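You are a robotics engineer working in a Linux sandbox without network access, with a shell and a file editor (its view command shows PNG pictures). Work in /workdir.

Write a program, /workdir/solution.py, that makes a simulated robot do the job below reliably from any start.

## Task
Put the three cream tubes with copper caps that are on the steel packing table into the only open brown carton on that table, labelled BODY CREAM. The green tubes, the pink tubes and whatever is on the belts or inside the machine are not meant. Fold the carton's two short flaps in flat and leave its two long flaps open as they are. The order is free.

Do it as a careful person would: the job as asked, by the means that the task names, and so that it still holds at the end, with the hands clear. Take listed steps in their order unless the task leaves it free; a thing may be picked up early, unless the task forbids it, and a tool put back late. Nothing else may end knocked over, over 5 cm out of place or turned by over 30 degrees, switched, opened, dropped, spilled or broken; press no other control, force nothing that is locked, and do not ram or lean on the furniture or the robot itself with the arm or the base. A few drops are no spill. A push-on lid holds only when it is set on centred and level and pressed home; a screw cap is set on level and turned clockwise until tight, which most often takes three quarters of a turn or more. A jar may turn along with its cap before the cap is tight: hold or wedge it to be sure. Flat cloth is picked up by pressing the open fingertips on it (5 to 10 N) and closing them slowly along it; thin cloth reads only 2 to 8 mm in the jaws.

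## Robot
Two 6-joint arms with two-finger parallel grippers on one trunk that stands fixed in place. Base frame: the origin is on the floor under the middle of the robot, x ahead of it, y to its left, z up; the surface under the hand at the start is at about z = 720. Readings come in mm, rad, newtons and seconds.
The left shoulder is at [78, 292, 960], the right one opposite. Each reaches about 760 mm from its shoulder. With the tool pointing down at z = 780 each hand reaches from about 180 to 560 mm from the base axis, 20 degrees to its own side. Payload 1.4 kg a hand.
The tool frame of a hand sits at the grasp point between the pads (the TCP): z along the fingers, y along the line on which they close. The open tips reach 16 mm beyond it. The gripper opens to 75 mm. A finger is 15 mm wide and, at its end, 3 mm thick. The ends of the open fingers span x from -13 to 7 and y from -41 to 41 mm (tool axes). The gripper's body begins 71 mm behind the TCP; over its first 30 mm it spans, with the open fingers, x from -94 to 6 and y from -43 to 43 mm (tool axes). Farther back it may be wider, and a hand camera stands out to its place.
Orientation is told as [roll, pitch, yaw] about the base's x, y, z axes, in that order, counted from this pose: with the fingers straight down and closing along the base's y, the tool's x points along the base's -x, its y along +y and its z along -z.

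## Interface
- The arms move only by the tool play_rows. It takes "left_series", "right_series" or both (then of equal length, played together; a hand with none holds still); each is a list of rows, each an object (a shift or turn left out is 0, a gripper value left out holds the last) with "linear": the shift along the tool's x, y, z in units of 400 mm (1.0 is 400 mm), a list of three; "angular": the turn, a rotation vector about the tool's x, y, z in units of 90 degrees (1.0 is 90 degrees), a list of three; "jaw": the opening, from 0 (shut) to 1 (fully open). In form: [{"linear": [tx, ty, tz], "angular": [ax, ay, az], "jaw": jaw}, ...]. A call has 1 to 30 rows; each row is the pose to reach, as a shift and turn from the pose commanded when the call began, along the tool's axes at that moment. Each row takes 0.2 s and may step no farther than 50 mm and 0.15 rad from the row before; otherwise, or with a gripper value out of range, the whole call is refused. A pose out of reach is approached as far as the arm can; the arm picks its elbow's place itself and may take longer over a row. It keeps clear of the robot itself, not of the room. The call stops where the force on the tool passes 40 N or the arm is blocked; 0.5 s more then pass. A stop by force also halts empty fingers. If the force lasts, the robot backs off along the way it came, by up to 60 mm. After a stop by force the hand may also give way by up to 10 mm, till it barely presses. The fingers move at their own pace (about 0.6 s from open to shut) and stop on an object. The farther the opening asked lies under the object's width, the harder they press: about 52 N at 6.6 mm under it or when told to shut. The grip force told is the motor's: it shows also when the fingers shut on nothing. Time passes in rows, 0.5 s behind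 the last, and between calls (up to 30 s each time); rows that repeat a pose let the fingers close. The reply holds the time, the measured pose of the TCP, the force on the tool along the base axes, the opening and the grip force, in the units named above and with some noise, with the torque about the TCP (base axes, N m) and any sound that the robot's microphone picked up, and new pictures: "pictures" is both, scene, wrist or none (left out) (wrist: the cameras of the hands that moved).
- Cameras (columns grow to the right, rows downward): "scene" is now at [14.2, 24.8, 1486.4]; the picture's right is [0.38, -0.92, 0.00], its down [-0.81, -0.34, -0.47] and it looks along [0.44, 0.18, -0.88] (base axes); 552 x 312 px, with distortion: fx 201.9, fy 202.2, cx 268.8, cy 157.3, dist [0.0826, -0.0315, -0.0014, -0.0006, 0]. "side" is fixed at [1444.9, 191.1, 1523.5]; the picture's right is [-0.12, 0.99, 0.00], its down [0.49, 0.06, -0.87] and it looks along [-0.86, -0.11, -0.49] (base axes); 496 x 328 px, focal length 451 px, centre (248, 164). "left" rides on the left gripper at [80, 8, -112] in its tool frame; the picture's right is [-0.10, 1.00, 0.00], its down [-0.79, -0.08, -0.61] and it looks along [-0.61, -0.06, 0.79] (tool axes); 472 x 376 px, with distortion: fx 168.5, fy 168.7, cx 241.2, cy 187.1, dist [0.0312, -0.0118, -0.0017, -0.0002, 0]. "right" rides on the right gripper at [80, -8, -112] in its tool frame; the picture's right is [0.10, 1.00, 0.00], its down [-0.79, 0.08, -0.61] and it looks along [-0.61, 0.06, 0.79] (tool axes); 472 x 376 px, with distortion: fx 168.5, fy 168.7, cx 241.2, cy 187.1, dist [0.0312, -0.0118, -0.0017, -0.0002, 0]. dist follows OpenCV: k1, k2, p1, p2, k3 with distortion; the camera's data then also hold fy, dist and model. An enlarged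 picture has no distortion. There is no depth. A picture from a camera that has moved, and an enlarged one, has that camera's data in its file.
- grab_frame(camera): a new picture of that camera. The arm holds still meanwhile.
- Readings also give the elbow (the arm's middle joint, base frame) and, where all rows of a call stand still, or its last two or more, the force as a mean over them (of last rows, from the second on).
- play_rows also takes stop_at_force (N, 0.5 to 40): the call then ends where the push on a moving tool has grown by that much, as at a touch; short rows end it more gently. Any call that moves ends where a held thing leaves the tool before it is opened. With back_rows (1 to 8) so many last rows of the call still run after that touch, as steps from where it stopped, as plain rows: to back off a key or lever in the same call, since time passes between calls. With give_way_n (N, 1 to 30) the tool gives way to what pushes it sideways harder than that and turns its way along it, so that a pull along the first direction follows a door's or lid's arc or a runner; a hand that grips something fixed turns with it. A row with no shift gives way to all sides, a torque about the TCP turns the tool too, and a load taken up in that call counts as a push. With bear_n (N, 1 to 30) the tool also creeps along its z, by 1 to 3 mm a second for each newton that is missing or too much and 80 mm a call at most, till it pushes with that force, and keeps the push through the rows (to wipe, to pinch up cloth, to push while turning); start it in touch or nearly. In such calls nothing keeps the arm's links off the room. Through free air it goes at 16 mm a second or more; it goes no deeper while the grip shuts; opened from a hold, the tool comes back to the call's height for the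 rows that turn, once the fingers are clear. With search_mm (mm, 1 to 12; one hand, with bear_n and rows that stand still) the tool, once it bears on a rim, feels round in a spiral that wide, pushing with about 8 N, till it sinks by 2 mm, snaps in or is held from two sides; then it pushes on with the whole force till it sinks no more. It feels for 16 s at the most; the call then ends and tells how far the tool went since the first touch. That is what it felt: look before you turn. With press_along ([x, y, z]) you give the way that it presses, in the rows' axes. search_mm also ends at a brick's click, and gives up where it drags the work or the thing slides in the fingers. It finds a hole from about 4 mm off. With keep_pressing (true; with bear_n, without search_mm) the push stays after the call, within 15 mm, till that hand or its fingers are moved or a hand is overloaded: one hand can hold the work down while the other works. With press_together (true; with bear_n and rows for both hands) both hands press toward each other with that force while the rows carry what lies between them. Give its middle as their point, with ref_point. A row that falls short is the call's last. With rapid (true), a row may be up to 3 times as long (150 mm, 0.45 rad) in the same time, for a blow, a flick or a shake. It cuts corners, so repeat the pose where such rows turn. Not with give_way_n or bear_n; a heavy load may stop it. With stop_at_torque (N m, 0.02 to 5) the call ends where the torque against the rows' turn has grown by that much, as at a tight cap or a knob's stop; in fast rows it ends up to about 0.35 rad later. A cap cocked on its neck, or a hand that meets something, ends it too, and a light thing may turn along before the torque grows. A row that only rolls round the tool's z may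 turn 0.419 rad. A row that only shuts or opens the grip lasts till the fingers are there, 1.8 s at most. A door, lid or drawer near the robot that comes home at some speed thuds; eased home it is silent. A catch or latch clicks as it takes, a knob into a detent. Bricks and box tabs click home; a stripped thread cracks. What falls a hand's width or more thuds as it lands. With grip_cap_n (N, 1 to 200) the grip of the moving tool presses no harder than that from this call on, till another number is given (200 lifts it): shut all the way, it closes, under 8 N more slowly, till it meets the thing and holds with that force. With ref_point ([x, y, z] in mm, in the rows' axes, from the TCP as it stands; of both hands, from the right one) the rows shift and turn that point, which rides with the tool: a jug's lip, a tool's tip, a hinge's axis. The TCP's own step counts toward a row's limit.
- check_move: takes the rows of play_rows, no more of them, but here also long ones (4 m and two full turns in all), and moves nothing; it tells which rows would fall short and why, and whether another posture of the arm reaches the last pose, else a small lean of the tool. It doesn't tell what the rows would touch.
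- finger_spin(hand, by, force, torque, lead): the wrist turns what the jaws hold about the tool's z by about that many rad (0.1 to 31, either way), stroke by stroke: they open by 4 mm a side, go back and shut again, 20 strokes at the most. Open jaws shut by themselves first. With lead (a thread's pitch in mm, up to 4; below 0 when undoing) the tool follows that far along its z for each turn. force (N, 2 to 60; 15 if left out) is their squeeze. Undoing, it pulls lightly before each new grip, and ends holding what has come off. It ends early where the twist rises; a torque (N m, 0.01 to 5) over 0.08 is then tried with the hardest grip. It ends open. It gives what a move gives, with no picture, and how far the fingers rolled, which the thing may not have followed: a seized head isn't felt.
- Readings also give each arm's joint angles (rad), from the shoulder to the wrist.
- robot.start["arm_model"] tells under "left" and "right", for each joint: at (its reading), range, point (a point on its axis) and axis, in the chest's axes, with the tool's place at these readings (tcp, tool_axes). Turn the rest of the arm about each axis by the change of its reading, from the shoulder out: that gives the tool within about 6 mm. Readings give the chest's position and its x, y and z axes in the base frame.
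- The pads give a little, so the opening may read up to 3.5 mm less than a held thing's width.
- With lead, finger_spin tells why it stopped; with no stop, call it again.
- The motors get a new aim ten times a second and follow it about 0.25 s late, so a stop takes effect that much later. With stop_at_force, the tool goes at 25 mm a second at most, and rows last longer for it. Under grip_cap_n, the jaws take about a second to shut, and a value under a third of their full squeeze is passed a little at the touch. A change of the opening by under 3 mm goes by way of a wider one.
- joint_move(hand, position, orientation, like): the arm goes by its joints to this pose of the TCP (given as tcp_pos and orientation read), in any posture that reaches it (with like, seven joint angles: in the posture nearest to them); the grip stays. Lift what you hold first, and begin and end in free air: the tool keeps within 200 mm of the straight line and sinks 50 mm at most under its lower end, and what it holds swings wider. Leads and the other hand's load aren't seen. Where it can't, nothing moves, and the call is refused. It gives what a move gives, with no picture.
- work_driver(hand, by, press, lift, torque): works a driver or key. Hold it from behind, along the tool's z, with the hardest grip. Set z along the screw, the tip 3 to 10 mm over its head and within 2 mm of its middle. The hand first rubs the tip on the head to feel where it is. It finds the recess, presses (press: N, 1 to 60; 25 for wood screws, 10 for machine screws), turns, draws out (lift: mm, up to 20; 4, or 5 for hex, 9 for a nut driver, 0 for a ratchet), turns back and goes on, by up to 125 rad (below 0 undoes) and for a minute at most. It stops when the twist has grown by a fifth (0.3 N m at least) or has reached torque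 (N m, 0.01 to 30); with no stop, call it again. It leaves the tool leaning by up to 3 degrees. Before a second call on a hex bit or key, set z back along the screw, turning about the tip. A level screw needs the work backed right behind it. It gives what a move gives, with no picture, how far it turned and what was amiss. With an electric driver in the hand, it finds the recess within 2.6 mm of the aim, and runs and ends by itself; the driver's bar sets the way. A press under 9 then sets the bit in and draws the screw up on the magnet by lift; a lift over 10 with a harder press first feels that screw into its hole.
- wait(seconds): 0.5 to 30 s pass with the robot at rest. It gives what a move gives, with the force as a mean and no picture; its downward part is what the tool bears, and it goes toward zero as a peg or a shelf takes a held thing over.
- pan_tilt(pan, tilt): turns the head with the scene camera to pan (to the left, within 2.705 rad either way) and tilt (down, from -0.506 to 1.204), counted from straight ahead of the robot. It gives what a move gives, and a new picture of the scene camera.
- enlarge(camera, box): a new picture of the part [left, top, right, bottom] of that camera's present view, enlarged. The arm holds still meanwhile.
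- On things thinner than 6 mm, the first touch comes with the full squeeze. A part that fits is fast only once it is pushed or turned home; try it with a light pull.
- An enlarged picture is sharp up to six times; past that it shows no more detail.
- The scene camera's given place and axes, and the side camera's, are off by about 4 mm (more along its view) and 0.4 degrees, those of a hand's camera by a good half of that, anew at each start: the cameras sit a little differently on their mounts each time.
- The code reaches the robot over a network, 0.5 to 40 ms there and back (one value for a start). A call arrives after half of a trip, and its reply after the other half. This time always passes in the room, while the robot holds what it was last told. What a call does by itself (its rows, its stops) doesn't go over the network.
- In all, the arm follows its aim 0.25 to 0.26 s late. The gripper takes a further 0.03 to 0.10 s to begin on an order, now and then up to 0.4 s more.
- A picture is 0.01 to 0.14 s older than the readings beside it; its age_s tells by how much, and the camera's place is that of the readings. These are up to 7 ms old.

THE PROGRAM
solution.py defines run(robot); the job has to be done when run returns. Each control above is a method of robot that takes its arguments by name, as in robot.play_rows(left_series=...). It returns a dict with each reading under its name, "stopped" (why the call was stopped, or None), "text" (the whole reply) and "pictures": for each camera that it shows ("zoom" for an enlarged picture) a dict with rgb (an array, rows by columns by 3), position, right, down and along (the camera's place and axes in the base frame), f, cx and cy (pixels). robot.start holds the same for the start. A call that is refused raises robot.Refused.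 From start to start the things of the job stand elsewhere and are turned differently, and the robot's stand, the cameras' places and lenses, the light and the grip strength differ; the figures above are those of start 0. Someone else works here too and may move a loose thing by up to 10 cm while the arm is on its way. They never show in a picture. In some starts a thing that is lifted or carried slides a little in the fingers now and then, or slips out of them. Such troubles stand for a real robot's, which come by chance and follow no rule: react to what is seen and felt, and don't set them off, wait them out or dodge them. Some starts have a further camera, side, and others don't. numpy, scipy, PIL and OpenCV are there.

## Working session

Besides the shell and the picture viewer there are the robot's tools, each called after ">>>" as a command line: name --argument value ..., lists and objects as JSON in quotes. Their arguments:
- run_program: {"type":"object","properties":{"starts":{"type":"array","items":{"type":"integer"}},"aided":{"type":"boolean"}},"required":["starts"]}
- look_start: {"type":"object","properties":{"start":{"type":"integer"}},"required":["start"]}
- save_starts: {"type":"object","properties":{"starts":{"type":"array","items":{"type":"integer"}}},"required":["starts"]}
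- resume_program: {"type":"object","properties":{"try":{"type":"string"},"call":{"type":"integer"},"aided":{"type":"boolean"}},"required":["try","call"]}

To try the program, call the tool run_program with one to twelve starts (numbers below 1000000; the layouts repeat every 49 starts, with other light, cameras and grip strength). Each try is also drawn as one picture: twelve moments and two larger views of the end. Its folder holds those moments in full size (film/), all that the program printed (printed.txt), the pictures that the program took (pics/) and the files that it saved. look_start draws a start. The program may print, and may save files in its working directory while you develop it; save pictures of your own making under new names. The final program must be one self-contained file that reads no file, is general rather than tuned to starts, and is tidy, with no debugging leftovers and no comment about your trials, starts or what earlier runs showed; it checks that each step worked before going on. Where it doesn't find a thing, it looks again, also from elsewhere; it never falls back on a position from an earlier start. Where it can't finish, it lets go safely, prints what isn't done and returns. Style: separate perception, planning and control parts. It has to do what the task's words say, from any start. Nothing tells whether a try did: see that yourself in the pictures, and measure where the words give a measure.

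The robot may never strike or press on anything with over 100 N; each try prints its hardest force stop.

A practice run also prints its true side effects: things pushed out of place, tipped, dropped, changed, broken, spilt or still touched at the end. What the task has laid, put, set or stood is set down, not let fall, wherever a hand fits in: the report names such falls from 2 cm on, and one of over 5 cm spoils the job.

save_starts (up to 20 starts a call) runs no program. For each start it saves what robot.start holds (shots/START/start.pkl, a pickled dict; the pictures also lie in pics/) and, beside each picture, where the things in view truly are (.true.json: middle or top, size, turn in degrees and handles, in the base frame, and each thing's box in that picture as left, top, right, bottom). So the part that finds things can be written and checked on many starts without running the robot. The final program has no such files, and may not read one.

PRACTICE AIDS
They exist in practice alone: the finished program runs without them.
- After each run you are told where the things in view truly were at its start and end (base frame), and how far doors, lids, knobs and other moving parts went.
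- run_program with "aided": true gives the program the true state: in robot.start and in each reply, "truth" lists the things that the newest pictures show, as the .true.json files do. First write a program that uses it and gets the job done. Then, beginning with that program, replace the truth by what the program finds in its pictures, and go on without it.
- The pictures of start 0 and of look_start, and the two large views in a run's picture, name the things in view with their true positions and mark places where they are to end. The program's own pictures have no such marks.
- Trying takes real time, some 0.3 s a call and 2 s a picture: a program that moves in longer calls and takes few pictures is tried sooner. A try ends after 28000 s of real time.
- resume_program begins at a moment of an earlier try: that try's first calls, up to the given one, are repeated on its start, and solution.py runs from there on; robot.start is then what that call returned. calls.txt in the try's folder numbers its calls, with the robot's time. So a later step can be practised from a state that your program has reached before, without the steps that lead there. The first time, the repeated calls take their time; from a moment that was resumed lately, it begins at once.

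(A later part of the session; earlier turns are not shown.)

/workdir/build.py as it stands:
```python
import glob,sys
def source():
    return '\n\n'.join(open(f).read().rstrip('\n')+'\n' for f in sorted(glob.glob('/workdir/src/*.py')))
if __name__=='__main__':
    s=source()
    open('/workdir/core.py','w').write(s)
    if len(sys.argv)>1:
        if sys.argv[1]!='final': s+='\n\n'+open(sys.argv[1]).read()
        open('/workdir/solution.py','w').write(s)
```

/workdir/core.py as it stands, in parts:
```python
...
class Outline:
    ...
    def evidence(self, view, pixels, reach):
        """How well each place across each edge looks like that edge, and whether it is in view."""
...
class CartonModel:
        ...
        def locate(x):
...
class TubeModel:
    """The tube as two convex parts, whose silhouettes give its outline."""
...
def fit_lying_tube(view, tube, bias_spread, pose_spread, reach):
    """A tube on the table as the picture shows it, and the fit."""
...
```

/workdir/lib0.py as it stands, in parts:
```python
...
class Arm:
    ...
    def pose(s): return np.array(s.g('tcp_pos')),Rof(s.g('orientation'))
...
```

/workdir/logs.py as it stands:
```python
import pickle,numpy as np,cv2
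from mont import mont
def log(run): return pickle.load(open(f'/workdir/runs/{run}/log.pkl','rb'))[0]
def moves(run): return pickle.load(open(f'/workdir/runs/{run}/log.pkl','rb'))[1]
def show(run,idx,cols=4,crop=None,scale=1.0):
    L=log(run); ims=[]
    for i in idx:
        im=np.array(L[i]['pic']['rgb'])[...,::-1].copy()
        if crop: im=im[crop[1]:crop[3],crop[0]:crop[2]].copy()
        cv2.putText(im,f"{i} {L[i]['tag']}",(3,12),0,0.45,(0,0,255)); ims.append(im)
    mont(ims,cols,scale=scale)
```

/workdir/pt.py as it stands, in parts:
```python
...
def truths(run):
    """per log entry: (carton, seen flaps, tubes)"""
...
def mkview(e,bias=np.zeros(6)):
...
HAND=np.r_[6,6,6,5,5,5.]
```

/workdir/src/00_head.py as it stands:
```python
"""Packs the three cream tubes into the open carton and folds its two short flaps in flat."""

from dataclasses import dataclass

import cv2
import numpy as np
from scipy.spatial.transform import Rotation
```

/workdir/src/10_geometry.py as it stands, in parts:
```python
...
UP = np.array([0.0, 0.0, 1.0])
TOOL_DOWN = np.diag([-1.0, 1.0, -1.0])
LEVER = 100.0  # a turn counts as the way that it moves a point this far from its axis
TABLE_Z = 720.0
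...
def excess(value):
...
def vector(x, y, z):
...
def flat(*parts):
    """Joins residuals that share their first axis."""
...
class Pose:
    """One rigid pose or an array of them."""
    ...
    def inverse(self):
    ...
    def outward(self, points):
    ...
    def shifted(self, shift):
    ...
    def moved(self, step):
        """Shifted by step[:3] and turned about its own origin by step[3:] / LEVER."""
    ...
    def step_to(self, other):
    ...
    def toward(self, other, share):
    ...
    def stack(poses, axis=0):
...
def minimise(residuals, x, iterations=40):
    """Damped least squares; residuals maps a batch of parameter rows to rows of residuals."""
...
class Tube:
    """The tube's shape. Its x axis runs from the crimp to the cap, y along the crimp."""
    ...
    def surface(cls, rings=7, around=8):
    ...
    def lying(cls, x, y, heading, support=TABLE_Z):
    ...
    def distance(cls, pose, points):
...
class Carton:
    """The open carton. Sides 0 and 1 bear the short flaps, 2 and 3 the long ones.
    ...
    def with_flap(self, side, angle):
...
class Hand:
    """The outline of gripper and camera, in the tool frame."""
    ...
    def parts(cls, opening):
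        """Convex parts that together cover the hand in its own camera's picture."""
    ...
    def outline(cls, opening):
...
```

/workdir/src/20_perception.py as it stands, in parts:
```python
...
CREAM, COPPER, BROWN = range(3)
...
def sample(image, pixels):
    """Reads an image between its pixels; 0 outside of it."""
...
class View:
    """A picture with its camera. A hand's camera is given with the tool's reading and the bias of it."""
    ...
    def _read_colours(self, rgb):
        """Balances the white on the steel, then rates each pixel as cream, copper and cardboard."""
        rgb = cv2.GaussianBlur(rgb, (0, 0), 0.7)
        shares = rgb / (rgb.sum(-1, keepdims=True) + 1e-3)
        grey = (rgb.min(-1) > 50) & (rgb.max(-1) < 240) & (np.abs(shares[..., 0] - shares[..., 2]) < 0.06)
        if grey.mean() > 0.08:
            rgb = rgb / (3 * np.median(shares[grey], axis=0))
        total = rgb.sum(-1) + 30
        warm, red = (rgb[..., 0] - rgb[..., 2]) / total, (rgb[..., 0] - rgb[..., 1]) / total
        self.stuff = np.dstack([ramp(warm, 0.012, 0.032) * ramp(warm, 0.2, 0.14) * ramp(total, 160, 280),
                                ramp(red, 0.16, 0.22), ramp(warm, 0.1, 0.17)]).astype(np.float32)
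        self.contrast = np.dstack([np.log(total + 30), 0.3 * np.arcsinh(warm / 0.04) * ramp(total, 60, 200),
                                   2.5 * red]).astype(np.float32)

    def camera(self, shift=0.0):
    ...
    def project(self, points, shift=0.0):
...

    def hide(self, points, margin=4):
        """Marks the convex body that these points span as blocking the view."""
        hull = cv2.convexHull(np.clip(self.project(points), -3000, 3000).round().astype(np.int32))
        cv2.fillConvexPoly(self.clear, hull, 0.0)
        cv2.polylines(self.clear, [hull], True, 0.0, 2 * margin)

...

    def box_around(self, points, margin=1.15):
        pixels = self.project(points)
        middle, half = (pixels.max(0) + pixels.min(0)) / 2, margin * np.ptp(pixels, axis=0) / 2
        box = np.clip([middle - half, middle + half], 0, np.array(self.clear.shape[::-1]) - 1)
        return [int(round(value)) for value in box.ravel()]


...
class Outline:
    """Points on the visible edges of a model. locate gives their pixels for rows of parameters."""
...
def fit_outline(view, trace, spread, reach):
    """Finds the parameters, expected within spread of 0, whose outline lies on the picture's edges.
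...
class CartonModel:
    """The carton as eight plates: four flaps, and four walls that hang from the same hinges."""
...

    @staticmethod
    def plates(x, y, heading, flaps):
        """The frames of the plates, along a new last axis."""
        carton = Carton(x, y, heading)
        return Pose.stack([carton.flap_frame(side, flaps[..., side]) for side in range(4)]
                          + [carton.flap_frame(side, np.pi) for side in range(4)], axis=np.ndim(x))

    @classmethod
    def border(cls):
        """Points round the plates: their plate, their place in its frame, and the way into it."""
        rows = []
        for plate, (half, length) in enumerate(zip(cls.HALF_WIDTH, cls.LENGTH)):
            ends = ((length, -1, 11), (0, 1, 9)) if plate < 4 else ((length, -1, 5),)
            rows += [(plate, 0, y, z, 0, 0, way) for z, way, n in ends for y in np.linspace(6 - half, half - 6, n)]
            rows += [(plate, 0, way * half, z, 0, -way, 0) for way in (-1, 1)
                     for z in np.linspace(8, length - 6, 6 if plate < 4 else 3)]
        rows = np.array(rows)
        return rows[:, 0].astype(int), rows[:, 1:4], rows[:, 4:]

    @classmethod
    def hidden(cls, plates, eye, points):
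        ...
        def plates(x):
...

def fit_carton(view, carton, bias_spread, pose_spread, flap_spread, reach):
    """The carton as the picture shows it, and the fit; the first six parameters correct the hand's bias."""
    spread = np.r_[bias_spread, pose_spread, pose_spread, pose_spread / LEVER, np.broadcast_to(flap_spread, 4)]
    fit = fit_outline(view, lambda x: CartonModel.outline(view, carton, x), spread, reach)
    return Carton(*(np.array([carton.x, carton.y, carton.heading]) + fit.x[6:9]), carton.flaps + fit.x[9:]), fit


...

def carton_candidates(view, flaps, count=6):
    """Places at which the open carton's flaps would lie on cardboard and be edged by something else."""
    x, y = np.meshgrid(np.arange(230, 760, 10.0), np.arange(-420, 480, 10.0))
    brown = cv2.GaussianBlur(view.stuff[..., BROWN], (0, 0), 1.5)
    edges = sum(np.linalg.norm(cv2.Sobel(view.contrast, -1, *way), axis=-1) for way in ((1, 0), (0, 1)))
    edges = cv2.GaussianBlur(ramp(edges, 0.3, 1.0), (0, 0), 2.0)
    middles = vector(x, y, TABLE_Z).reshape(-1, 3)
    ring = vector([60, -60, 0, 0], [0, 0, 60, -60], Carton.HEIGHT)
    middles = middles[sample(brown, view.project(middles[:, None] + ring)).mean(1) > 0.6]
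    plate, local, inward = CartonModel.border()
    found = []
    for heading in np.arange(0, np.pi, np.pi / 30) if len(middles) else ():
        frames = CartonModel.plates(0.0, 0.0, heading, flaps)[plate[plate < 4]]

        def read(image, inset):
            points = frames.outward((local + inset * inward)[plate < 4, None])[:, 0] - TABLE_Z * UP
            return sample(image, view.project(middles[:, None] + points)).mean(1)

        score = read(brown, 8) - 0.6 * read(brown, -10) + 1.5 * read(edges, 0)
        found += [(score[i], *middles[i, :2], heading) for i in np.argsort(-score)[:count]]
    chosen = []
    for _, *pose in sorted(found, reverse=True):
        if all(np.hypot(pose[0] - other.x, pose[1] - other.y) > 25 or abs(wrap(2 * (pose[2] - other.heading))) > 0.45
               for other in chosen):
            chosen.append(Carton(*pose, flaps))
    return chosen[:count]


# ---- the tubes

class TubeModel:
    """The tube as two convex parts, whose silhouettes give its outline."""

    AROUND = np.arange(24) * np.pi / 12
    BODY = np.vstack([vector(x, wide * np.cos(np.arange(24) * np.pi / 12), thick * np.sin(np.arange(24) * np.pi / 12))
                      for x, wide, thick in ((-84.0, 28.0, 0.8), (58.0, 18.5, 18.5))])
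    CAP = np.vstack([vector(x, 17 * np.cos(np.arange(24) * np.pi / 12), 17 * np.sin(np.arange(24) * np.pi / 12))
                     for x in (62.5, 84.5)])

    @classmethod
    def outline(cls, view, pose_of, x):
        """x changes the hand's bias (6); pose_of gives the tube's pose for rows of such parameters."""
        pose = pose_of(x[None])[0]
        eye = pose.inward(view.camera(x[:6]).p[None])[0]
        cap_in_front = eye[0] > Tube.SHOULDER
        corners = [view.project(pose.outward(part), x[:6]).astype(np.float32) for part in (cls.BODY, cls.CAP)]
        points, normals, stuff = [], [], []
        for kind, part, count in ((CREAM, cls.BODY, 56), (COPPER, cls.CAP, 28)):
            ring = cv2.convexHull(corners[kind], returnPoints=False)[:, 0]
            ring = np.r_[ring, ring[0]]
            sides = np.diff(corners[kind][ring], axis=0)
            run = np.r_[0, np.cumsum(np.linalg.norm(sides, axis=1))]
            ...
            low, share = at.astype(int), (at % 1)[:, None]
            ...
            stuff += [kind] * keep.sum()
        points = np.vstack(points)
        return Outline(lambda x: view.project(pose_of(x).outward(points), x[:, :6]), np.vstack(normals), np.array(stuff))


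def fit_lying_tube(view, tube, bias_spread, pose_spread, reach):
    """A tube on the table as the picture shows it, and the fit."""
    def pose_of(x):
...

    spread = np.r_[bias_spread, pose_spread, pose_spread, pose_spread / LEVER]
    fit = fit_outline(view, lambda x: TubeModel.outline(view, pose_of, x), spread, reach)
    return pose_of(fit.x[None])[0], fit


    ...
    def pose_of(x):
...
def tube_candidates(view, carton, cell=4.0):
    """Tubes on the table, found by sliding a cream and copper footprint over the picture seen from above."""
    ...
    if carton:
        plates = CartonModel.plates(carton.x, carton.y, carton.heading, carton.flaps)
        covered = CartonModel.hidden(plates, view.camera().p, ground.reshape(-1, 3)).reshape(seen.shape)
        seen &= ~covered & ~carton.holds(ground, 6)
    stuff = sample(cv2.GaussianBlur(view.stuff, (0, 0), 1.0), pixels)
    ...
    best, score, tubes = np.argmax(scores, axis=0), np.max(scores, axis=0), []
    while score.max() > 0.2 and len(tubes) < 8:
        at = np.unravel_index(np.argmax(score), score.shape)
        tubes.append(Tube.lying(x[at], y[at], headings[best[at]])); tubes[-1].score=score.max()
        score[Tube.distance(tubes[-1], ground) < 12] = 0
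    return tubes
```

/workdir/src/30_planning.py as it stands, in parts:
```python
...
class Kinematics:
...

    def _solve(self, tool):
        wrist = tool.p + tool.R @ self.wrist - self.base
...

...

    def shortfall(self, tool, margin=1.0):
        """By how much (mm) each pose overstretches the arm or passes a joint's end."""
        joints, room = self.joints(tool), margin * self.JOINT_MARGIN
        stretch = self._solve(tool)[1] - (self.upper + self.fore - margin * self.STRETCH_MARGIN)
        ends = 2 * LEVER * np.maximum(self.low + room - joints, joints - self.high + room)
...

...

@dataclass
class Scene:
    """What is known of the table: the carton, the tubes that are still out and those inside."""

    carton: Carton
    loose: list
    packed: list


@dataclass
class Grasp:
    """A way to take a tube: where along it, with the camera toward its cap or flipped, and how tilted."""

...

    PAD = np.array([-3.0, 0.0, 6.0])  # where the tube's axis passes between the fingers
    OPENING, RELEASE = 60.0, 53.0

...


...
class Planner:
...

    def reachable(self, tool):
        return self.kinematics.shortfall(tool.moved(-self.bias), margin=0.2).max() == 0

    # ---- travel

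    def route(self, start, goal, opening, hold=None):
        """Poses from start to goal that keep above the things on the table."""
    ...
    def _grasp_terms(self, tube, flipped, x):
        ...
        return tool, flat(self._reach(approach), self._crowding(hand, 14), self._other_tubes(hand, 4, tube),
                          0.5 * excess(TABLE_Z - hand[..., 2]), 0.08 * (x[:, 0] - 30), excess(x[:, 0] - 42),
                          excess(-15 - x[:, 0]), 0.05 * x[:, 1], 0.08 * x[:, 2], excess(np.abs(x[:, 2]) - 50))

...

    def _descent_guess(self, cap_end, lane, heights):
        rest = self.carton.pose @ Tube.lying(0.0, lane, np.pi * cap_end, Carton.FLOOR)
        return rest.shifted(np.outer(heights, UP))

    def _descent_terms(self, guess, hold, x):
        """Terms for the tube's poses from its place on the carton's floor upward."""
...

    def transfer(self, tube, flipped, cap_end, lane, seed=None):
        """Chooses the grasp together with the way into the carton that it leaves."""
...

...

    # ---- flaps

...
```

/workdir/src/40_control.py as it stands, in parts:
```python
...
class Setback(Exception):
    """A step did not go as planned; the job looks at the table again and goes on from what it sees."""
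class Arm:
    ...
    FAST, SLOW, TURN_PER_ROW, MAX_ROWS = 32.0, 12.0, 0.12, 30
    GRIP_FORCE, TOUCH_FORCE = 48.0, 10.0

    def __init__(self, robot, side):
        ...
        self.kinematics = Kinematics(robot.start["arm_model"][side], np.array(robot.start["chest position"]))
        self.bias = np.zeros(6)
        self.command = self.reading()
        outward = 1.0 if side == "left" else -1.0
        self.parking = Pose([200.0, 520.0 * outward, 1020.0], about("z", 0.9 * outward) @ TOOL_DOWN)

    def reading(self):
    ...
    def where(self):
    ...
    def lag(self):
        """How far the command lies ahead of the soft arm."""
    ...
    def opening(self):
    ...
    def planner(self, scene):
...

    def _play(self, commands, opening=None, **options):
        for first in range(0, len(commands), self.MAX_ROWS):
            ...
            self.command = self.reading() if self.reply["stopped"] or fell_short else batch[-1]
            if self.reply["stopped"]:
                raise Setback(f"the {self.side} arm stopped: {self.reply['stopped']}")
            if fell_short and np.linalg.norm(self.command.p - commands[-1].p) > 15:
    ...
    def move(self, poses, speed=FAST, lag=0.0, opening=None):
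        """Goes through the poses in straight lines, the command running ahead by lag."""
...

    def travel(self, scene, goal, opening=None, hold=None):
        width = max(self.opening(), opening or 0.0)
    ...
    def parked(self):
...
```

View /workdir/v/a.png

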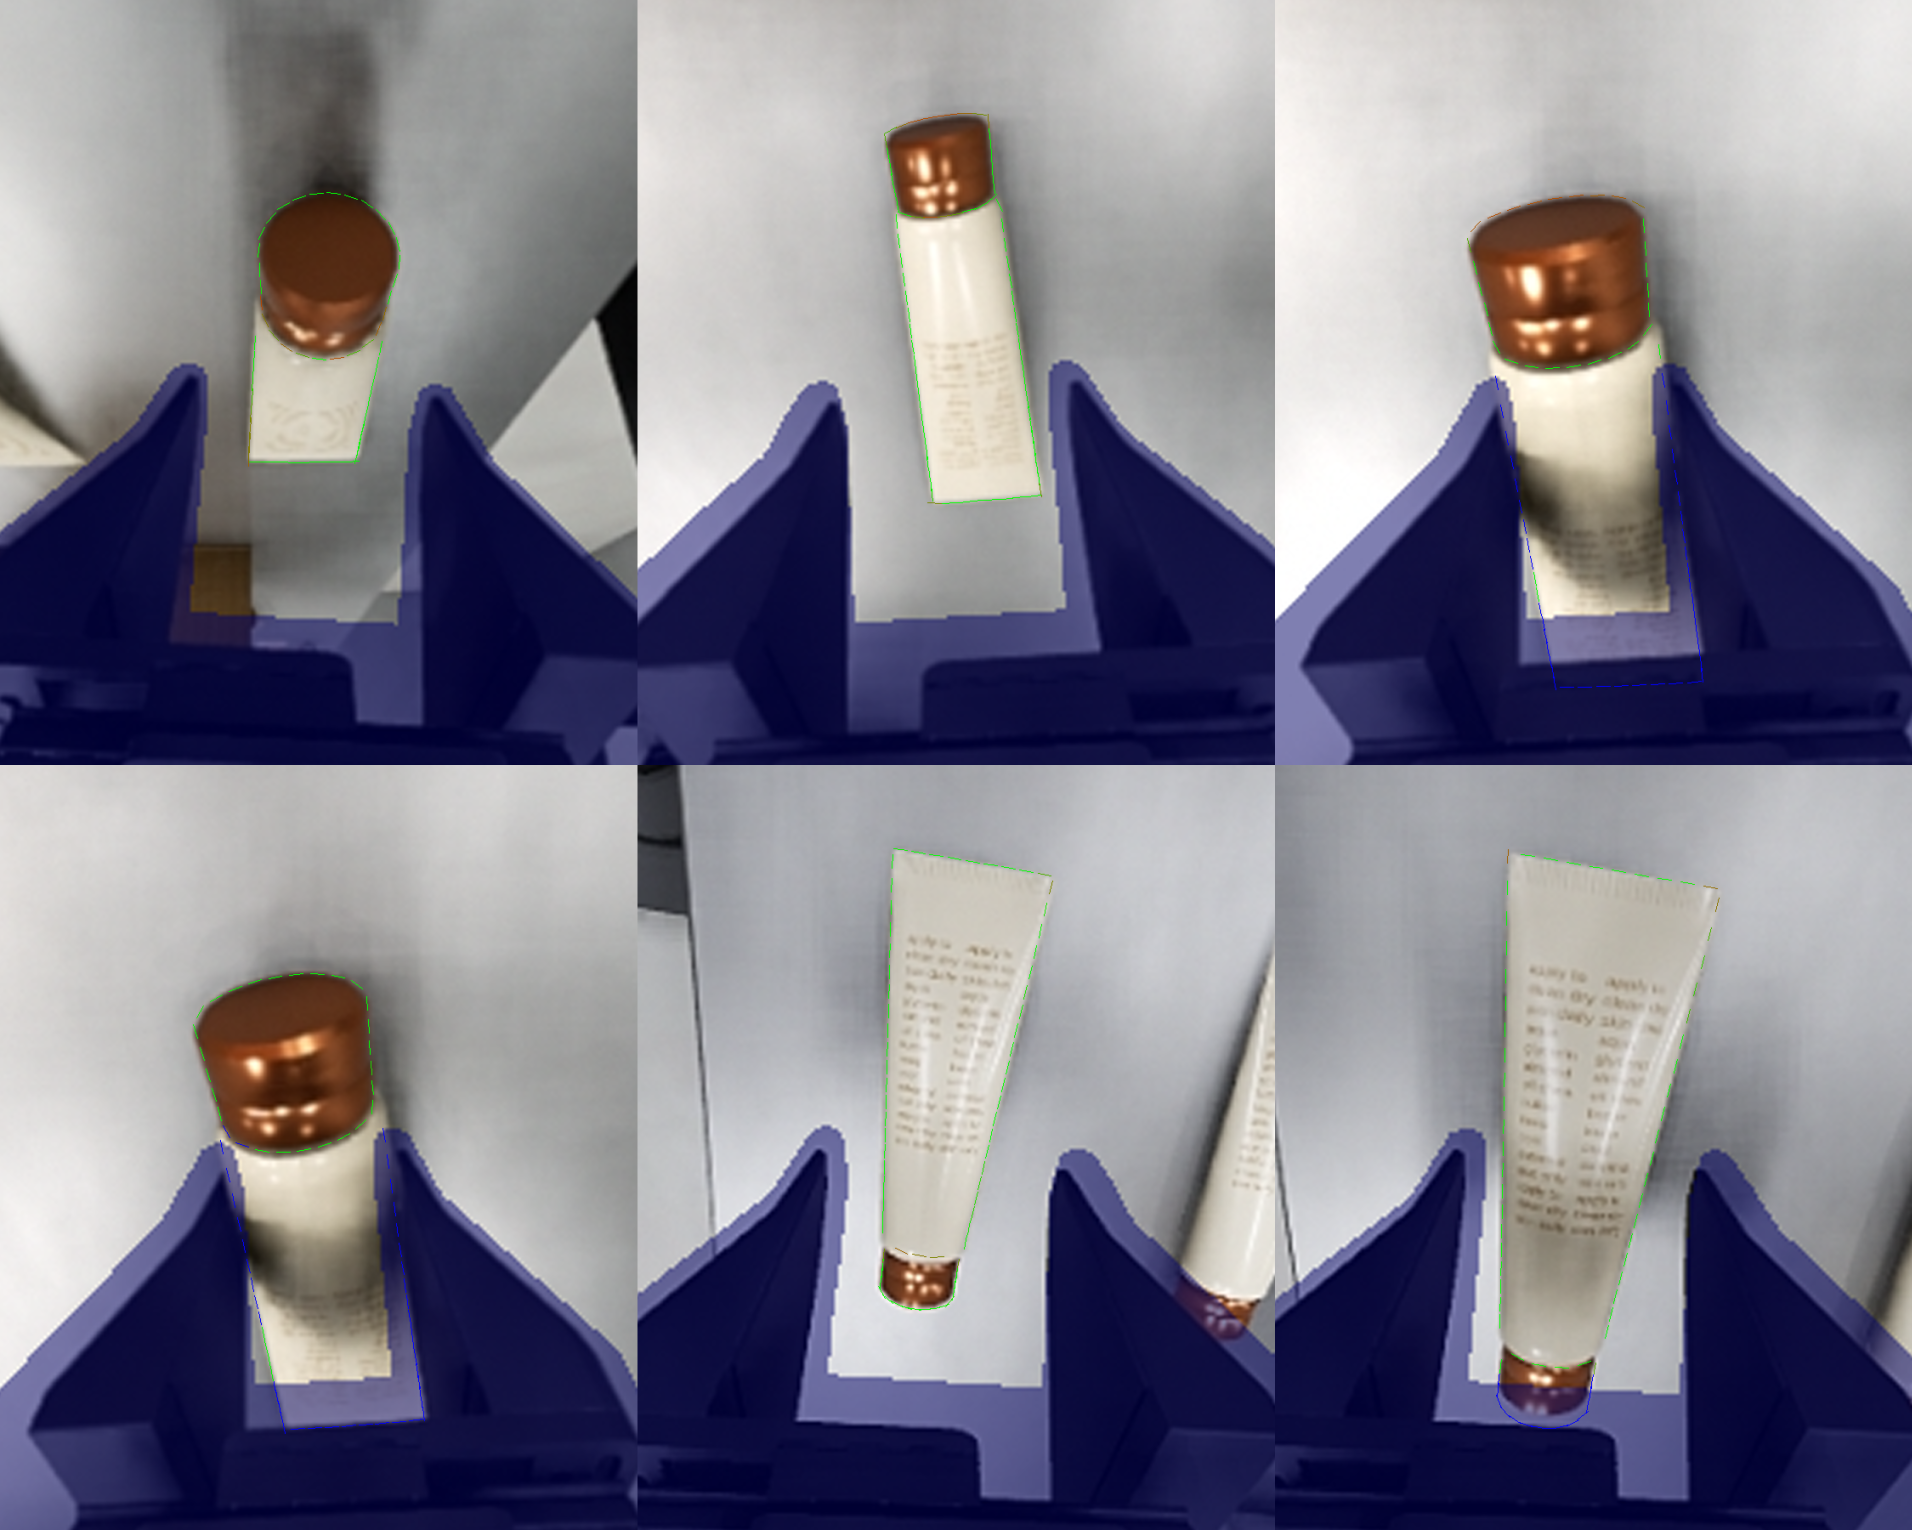

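```bash
cd /workdir; cat > cal2.py <<'E'
from pt import *
names='xc wc tc xs ws ts r0 x0 r1 x1'.split()
S=np.array([-84,28,.8,58,18.5,18.5,17,62.5,17,84.5])
A24=np.arange(24)*np.pi/12
def setS(S):
    ring=lambda x,w,t: vector(x,w*np.cos(A24),t*np.sin(A24))
    TubeModel.BODY=np.vstack([ring(*S[:3]),ring(*S[3:6])]); TubeModel.CAP=np.vstack([ring(S[7],S[6],S[6]),ring(S[9],S[8],S[8])])
data=[]
for run in('012_start0','012_start21'):
  for i,(e,c,seen,tubes) in enumerate(truths(run)):
    if e['tag'] in('far','near','gripped') and tubes: data.append((mkview(e),min(tubes,key=lambda t:np.linalg.norm(t.p-e['tool'][0]))))
def score(S):
    setS(S); tot=[]
    for (v,T),b in zip(data,B):
        v.bias=b; k,f=fit_lying_tube(v,T,HAND*0.4,0.3,5)
        o=TubeModel.outline(v,lambda x:Pose.stack([k]*len(x)),f.x); px=o.locate(f.x[None])[0]; ev,seen=o.evidence(v,px,2)
        w=ev**2*seen; off=(w*np.arange(-2,3)).sum(1)/(w.sum(1)+1e-6); ok=seen[:,2]&(ev.max(1)>0.3)
        tot.append(np.mean(off[ok]**2))
    return np.mean(tot)
B=[fit_lying_tube(v,T,HAND,0.5,36)[1].x[:6] for v,T in data]
best=score(S); print(best)
for st in(1,0.5):
  for k in(1,3,4,5,6,7,8,9):
    for sg in(1,-1):
        while True:
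            S2=S.copy(); S2[k]+=sg*st*(0.5 if k in(4,5,6,8) else 1); s=score(S2)
            if s<best: best,S=s,S2
            else: break
  print(dict(zip(names,S.round(2).tolist())),best)
E
time python3 cal2.py
```

```text
0.28777405117867366
{'xc': -84.0, 'wc': 28.0, 'tc': 0.8, 'xs': 68.0, 'ws': 19.0, 'ts': 18.0, 'r0': 16.0, 'x0': 63.5, 'r1': 16.5, 'x1': 84.5} 0.17273432289316207
{'xc': -84.0, 'wc': 28.0, 'tc': 0.8, 'xs': 68.0, 'ws': 18.5, 'ts': 18.25, 'r0': 16.5, 'x0': 63.5, 'r1': 16.25, 'x1': 84.5} 0.13312250352432373
real	1m52.637s
user	1m48.734s
sys	0m0.604s
```

```bash
cd /workdir; python3 - <<'E'
s=open('src/20_perception.py').read()
s=s.replace('''        total = rgb.sum(-1) + 30
''','''        total = rgb.sum(-1) + 30
        self.brightness = np.log(total)
''').replace("np.dstack([np.log(total + 30), 0.3","np.dstack([np.log(total + 30), 0.3")
a=s.index("    def hide(self, points"); b=s.index("    def box_around")
s=s[:a]+'''    def _silhouette(self, points, margin):
        mask = np.zeros(self.clear.shape, np.uint8)
        hull = cv2.convexHull(np.clip(self.project(points), -3000, 3000).round().astype(np.int32))
        cv2.fillConvexPoly(mask, hull, 1)
        return cv2.polylines(mask, [hull], True, 1, 2 * margin) > 0

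    def hide_hand(self, opening):
        """Marks the dark pixels about where the camera's own hand must be as blocking the view."""
        tool = self.carrier.moved(self.bias)
        zone = np.any([self._silhouette(tool.outward(part), 6) for part in Hand.parts(opening)], axis=0)
        dark = (self.brightness < np.log(330)) & (self.stuff[..., BROWN] * (self.brightness > np.log(130)) < 0.5)
        self.clear[cv2.dilate((zone & dark).astype(np.uint8), np.ones((3, 3))) > 0] = 0

    def hide_held(self, hold):
        self.clear[self._silhouette((self.carrier.moved(self.bias) @ hold).outward(Tube.surface()), 4)] = 0

'''+s[b:]
a=s.index("def fit_carton"); b=s.index("def carton_candidates")
s=s[:a]+'''def flap_evidence(view, carton, side, x):
    """How well each visible point round one flap lies on an edge."""
    outline = CartonModel.outline(view, carton, x, only=[side])
    if len(outline.stuff) == 0:
        return np.zeros(0)
    evidence, seen = outline.evidence(view, outline.locate(x[None])[0], 2)
    return evidence.max(1)[seen[:, 2]]


def fit_carton(view, carton, bias_spread, pose_spread, flap_spread, reach, swept=()):
    """The carton as the picture shows it, and the fit, whose first six parameters correct the hand's bias.

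    Those of the swept flaps that are not where they were expected are sought over their hinge's whole range."""
    spread = np.r_[bias_spread, pose_spread, pose_spread, pose_spread / LEVER, np.broadcast_to(flap_spread, 4)]
    fit = fit_outline(view, lambda x: CartonModel.outline(view, carton, x), spread, reach)
    found = Carton(*(np.array([carton.x, carton.y, carton.heading]) + fit.x[6:9]), carton.flaps + fit.x[9:])
    bias, expected = np.r_[fit.x[:6], np.zeros(7)], carton
    for side in swept if fit.support > 0.35 else ():
        present = flap_evidence(view, found, side, bias)
        if len(present) > 8 and present.mean() < 0.68:
            angles = np.radians(np.arange(-111, 171, 3))
            scores = [np.sum(flap_evidence(view, found.with_flap(side, angle), side, bias) - 0.45) for angle in angles]
            if max(scores) > np.sum(present - 0.45) + 3:
                carton = carton.with_flap(side, angles[np.argmax(scores)])
    if carton is not expected:
        return fit_carton(view, carton, bias_spread, pose_spread, flap_spread, reach)
    return found, fit


'''+s[b:]
s=s.replace("def carton_candidates(view, flaps, count=6):","def carton_candidates(view, like, count=6):")
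s=s.replace("np.arange(0, np.pi, np.pi / 30) if len(middles)","like.heading + np.arange(-15, 15) * np.pi / 30 if len(middles)")
s=s.replace("CartonModel.plates(0.0, 0.0, heading, flaps)","CartonModel.plates(0.0, 0.0, heading, like.flaps)").replace("chosen.append(Carton(*pose, flaps))","chosen.append(Carton(*pose, like.flaps))")
s=s.replace('''

# ---- the tubes
''','''

def carton_contents(view, carton):
    """The brightness and creaminess of the carton's inside as if seen from above; nan where it is hidden."""
    x, y = np.meshgrid(*(np.arange(8 - half, half - 7, 4.0) for half in Carton.HALF_INSIDE))
    points = carton.pose.outward(vector(x, y, Carton.FLOOR + 20).reshape(-1, 3))
    pixels = view.project(points)
    hidden = CartonModel.hidden(CartonModel.of(carton), view.camera().p, points) | (sample(view.clear, pixels) < 0.99)
    return np.where(hidden, np.nan, sample(cv2.GaussianBlur(view.brightness, (0, 0), 2.0), pixels))


# ---- the tubes
''').replace("The brightness and creaminess of","The brightness of")
s=s.replace('''    @classmethod
    def border(cls):''','''    @classmethod
    def of(cls, carton):
        return cls.plates(carton.x, carton.y, carton.heading, carton.flaps)

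    @classmethod
    def border(cls):''')
s=s.replace('''        plates = CartonModel.plates(carton.x, carton.y, carton.heading, carton.flaps)
        covered = CartonModel.hidden(plates, view.camera().p, ground.reshape(-1, 3)).reshape(seen.shape)
''','''        covered = CartonModel.hidden(CartonModel.of(carton), view.camera().p, ground.reshape(-1, 3)).reshape(seen.shape)
''')
a=s.index("    AROUND = np.arange(24)"); b=s.index("    @classmethod\n    def outline(cls, view, pose_of, x)")
s=s[:a]+'''    COSINE, SINE = np.cos(np.arange(24) * np.pi / 12), np.sin(np.arange(24) * np.pi / 12)
    BODY = np.vstack([vector(-84.0, 28 * COSINE, 0.8 * SINE), vector(60.0, 18.4 * COSINE, 18.4 * SINE)])
    CAP = np.vstack([vector(63.0, 16.7 * COSINE, 16.7 * SINE), vector(84.3, 16.5 * COSINE, 16.5 * SINE)])

'''+s[b:]
a=s.index("    @classmethod\n    def outline(cls, view, pose_of, x)"); 
s=s.replace('''    def outline(cls, view, pose_of, x):
        """x changes the hand's bias (6); pose_of gives the tube's pose for rows of such parameters."""''','''    def outline(cls, view, pose_of, x, carton=None):
        """x begins with the change of the hand's bias; pose_of gives the tube's pose for rows of such parameters."""''')
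s=s.replace('''        points = np.vstack(points)
        return Outline(lambda x: view.project(pose_of(x).outward(points), x[:, :6]), np.vstack(normals), np.array(stuff))
''','''        points, normals, stuff = np.vstack(points), np.vstack(normals), np.array(stuff, int)
        if carton:
            shown = ~CartonModel.hidden(CartonModel.of(carton), view.camera(x[:6]).p, pose.outward(points))
            points, normals, stuff = points[shown], normals[shown], stuff[shown]
        return Outline(lambda x: view.project(pose_of(x).outward(points), x[:, :6]), normals, stuff)
''')
s=s.replace("def fit_lying_tube(view, tube, bias_spread,","def fit_lying_tube(view, tube, carton, bias_spread,")
s=s.replace('''pose_spread / LEVER]
    fit = fit_outline(view, lambda x: TubeModel.outline(view, pose_of, x), spread, reach)''','''pose_spread / LEVER]
    fit = fit_outline(view, lambda x: TubeModel.outline(view, pose_of, x, carton), spread, reach)''')
s=s.replace("; tubes[-1].score=score.max()","").replace("while score.max() > 0.2 and","while score.max() > 0.15 and")
s+='''

def find_tubes(view, carton, within_reach):
    """The cream tubes with copper caps that lie on the table."""
    fits = [fit_lying_tube(view, tube, carton, np.zeros(6), 7.0, 10)
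            for tube in tube_candidates(view, carton) if within_reach(tube.p)]
    return distinct([tube for tube, fit in fits if fit.support > 0.55 and fit.count > 24])


def distinct(tubes):
    return [tube for i, tube in enumerate(tubes) if all(Tube.distance(other, tube.p[None]) > 5 for other in tubes[:i])]


def find_carton(view, like):
    """The open carton, wherever it stands; like gives its flaps and a heading within a quarter turn."""
    fits = [fit_carton(view, carton, np.zeros(6), 7.0, 0.06, 10) for carton in carton_candidates(view, like)]
    carton, fit = max(fits, key=lambda pair: pair[1].support * np.sqrt(pair[1].count), default=(None, None))
    return carton if fit and fit.support > 0.5 else None


class Head:
    """The head camera, which overlooks the table while the arms are parked."""

    TILT = 1.0
    AREAS = ((-540.0, 560.0), (-700.0, 60.0), (-60.0, 700.0))

    def __init__(self, robot):
        self.robot, self.pan, self.overview = robot, None, None

    def _zoom(self, points, margin):
        reply = self.robot.enlarge(camera="scene", box=self.overview.box_around(points, margin))
        return View(reply["pictures"]["zoom"])

    def table_view(self, area):
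        """Turns toward a strip of the table and enlarges it."""
        pan = 0.6 * np.arctan2(np.mean(area), 450)
        if pan != self.pan:
            self.pan, self.overview = pan, View(self.robot.pan_tilt(pan=pan, tilt=self.TILT)["pictures"]["scene"])
        return self._zoom(vector([260, 260, 800], [*area, np.mean(area)], [TABLE_Z, TABLE_Z, TABLE_Z + 100]), 1.0)

    def measure_carton(self, guess):
        """The carton and a map of its contents, if a close view finds it near the guess."""
        reach = vector([-150, 150, 0, 0], [0, 0, -130, 130], 170.0)
        view = self._zoom(guess.pose.outward(np.vstack([reach, reach * [0.7, 0.7, 0]])), 1.15)
        carton, fit = fit_carton(view, guess, np.zeros(6), 6.0, 0.07, 16, swept=range(4))
        return (carton, carton_contents(view, carton)) if fit.support > 0.7 else None
'''
open('src/20_perception.py','w').write(s)

s=open('src/40_control.py').read()
s=s.replace('''    GRIP_FORCE, TOUCH_FORCE = 48.0, 10.0
''','''    GRIP_FORCE, TUBE_WIDTHS = 48.0, (30.0, 56.0)
''')
s=s.replace('''        self.bias = np.zeros(6)
''','''        self.bias = np.zeros(6)
        self.hold = None  # the pose of the held tube in the tool frame
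        self.way_out = []  # the poses that lead from among the things back into free air
''')
s=s.replace('''    def _play(self, commands''','''    def grips_tube(self):
        return self.TUBE_WIDTHS[0] < self.opening() < self.TUBE_WIDTHS[1] and self.reply[self.side + "_grip_force"] > 8

    def view(self):
        picture = self.robot.grab_frame(camera=self.side)["pictures"][self.side]
        view = View(picture, self.reading(), self.bias)
        view.hide_hand(self.opening())
        return view

    def _play(self, commands''')
s=s.replace('''            if self.reply["stopped"]:
''','''            if self.hold is not None and not self.grips_tube():
                self.hold = None
                raise Setback(f"the tube slipped out of the {self.side} hand")
            if self.reply["stopped"]:
''')
a=s.index("    def travel(")
s=s[:a]+'''    def settle_on(self, pose, tolerance=2.5):
        """Goes slowly to a pose and makes up for the friction that keeps the arm short of it."""
        for _ in range(2):
            self.move([pose], self.SLOW, self.lag())
            if np.linalg.norm(self.where().step_to(pose)[:3]) < tolerance:
                break

    def lower(self, start, goal, beyond):
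        """Goes on from start to a little beyond goal in short steps; stops where the arm is held back."""
        length, free = np.linalg.norm(goal.p - start.p), self.lag()
        for way in np.r_[length - 70, np.arange(length - 56, length + beyond + 1, 8)]:
            self.move([start.toward(goal, max(way, 0) / length)], self.SLOW, free)
            if self.lag()[2] < free[2] - 6.5:
                return

    def travel(self, scene, goal, opening=None):
        width = max(self.opening(), opening or 0.0)
        self.move(self.planner(scene).route(self.where(), goal, width, self.hold), opening=opening)

    def set_jaws(self, opening):
        self._play([self.command], opening, grip_cap_n=self.GRIP_FORCE)

    def let_go(self):
        self.hold = None
        self.set_jaws(min(self.opening() + 11, Hand.FULL_OPENING))

    def withdraw(self):
        """Leaves by the way that it came, from where it has got to."""
        way_out, self.way_out = self.way_out, []
        ahead = [pose for pose in way_out[:-1] if pose.p[2] > self.where().p[2] + 5] + way_out[-1:]
        if ahead:
            self.move(ahead, 1.5 * self.SLOW)

    def park(self, scene):
        """Goes out of the head camera's view; the closing joint move renews the known command."""
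        self.withdraw()
        if np.linalg.norm(self.reading().p - self.parking.p) < 25:
            return
        self.travel(scene, self.parking.moved(self.bias))
        angles = Rotation.from_matrix(self.parking.R @ TOOL_DOWN).as_euler("xyz")
        self.reply = self.robot.joint_move(hand=self.side, position=self.parking.p.tolist(), orientation=angles.tolist(),
                                           like=list(self.reply[self.side + "_joint angles"]))
        self.command, self.bias = self.parking, np.zeros(6)
'''
open('src/40_control.py','w').write(s)

s=open('src/30_planning.py').read()
s=s.replace('''    """What is known of the table: the carton, the tubes that are still out and those inside."""

    carton: Carton
    loose: list
    packed: list
''','''    """What is known of the table: the carton and the tubes that are still out."""

    carton: Carton
    loose: list
''')
s=s.replace('''@dataclass
class Transfer:
    """A plan for one tube: the grasp, and the end of the carton that the cap will face."""

    cost: float
    grasp: Grasp
    cap_end: int
    lane: float
''','''@dataclass(frozen=True)
class Slot:
    """A place in the carton: so far beside its middle and so far above its floor."""

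    lane: float
    lift: float


SLOTS = (Slot(-34.0, 0.0), Slot(34.0, 0.0), Slot(0.0, 16.0))  # the last tube lies in the groove of the first two


@dataclass
class Transfer:
    """A plan for one tube: the grasp, the slot, and the end of the carton that the cap will face."""

    cost: float
    tube: Pose
    grasp: Grasp
    slot: Slot
    cap_end: int
''')
s=s.replace("PAD = np.array([-3.0, 0.0, 6.0])","PAD = np.array([-2.0, 0.0, 4.0])").replace("0.5 * excess(TABLE_Z - hand[..., 2])","0.5 * excess(TABLE_Z - 2 - hand[..., 2])")
s=s.replace('''    def _descent_guess(self, cap_end, lane, heights):
        rest = self.carton.pose @ Tube.lying(0.0, lane, np.pi * cap_end, Carton.FLOOR)
        return rest.shifted(np.outer(heights, UP))
''','''    def _descent_guess(self, slot, cap_end, heights):
        rest = self.carton.pose @ Tube.lying(0.0, slot.lane, np.pi * cap_end, Carton.FLOOR)
        return rest.shifted(np.outer([slot.lift, *heights], UP))
''')
a=s.index("    def transfer(self"); b=s.index("    # ---- flaps")
s=s[:a]+'''    def _transfer(self, tube, slot, flipped, cap_end, pitch):
        """Chooses the grasp together with the way into the carton that it leaves."""
        guess = self._descent_guess(slot, cap_end, [self.ENTRY_HEIGHT])

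        def residuals(x):
            tool, terms = self._grasp_terms(tube, flipped, x[:, :3])
            hold = Pose.stack([tool.inverse() @ tube], axis=1)
            return flat(terms, self._descent_terms(guess, hold, x[:, 3:]))

        x, cost = minimise(residuals, np.r_[5.0 if flipped else 35.0, LEVER * pitch, np.zeros(13)])
        return Transfer(cost, tube, Grasp(flipped, x[0], x[1] / LEVER, x[2] / LEVER), slot, cap_end)

    def transfer(self, tube, slot):
        """The cheapest way found to bring a tube into a slot."""
        plans = [self._transfer(tube, slot, flipped, cap_end, 0.0) for flipped in (False, True) for cap_end in (0, 1)]
        plans.sort(key=lambda plan: plan.cost)
        if plans[0].cost > 25:
            plans += [self._transfer(tube, slot, plan.grasp.flipped, plan.cap_end, pitch)
                      for plan in plans[:2] for pitch in (-0.35, 0.35)]
        return min(plans, key=lambda plan: plan.cost)

    def descent(self, hold, slot, cap_end):
        """Cost and tool poses for a held tube: above the flaps, just above the rim, and set down."""
        guess = self._descent_guess(slot, cap_end, [self.ENTRY_HEIGHT, self.HOVER_HEIGHT])
        x, cost = minimise(lambda x: self._descent_terms(guess, hold, x), np.zeros(18), 60)
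        tool = guess.moved(x.reshape(3, 6)) @ hold.inverse()
        return cost, tool[2], tool[1], tool[0]

'''+s[b:]
s=s.replace('''    def reachable(self, tool):
        return self.kinematics.shortfall(tool.moved(-self.bias), margin=0.2).max() == 0

''','')
s=s.replace('''    def _solve(self, tool):''','''    def covers(self, point):
        return np.linalg.norm((point - self.base)[:2]) < 740

    def _solve(self, tool):''')
s=s.replace('''    def shortfall(self, tool, margin=1.0):
        """By how much (mm) each pose overstretches the arm or passes a joint's end."""
        joints, room = self.joints(tool), margin * self.JOINT_MARGIN
        stretch = self._solve(tool)[1] - (self.upper + self.fore - margin * self.STRETCH_MARGIN)''','''    def shortfall(self, tool):
        """By how much (mm) each pose overstretches the arm or passes a joint's end."""
        joints, room = self.joints(tool), self.JOINT_MARGIN
        stretch = self._solve(tool)[1] - (self.upper + self.fore - self.STRETCH_MARGIN)''')
s+='''

def plan_packing(arms, scene, slots):
    """The cost of packing the loose tubes into the free slots, and the arm and transfer to begin with."""
    tubes = scene.loose[:len(slots)]
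    table = {(i, slot): min(((arm.planner(scene).transfer(tube, slot), arm) for arm in arms
                             if arm.kinematics.covers(tube.p)), key=lambda pair: pair[0].cost)
             for i, tube in enumerate(tubes) for slot in slots}
    lowest = sorted(slot.lift for slot in slots)[:len(tubes)]
    choices = [[table[pair] for pair in enumerate(order)] for order in permutations(slots, len(tubes))
               if sorted(slot.lift for slot in order) == lowest]
    best = min(choices, key=lambda choice: sum(plan.cost for plan, _ in choice))
    transfer, arm = min(best, key=lambda pair: (pair[0].slot.lift, -pair[0].cost))
    return sum(plan.cost for plan, _ in best), arm, transfer
'''
open('src/30_planning.py','w').write(s)
s=open('src/00_head.py').read()
s=s.replace("from dataclasses import dataclass\n","from dataclasses import dataclass\nfrom itertools import permutations\n")
open('src/00_head.py','w').write(s)
E
python3 build.py; cat t5.py | head -30
```

```text
from core import *
import util,sys,time
def layout(s):
    d=util.load(s); T=util.truth(s)
    c=[t for t in T if 'cardboard' in t['name']][0]; carton=Carton(*c['centre'][:2],np.radians(c['yaw']))
    tubes=[Tube.lying(t[0],t[1]-6,-np.pi/2) for t in sorted([t['centre'] for t in T if t['name']=='body cream tube'],key=lambda c:(c[1]>0,-c[0]))]
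    K={side:Kinematics(d['arm_model'][side],np.array(d['chest position'])) for side in('left','right')}
    return carton,tubes,K
def sw(P,side,target):
    w=P.swing(side,target)
    tool,so,_=P.flap_contact(side,w.way,w.angles,w.orientations,w.offset); hp=P._hand(tool,0)
    return w.cost,f"c={w.cost:.0f} off={w.offset:.0f} so={np.degrees(so).max():.0f} tilt={np.degrees(np.arccos(-tool.R[[0,-1],2,2])).round()} clr={[round(P.carton.side_distance(k,hp).min()) for k in range(4) if k!=side]} short={P.kinematics.shortfall(tool).max():.0f}"
if __name__=='__main__':
  for s in [0,6,8,10,15,19,20,23,24,40,45,48]:
    carton,tubes,K=layout(s); t0=time.time()
    for side in(0,1):
        best=min(sw(Planner(K[a],np.zeros(6),Scene(carton.with_flap(1-side,np.pi/2) if side else carton,[],[])),side,np.pi/2)+(a,) for a in K)
        if best[0]>22: print(s,side,best[2],best[1])
  print(time.time()-t0)
```

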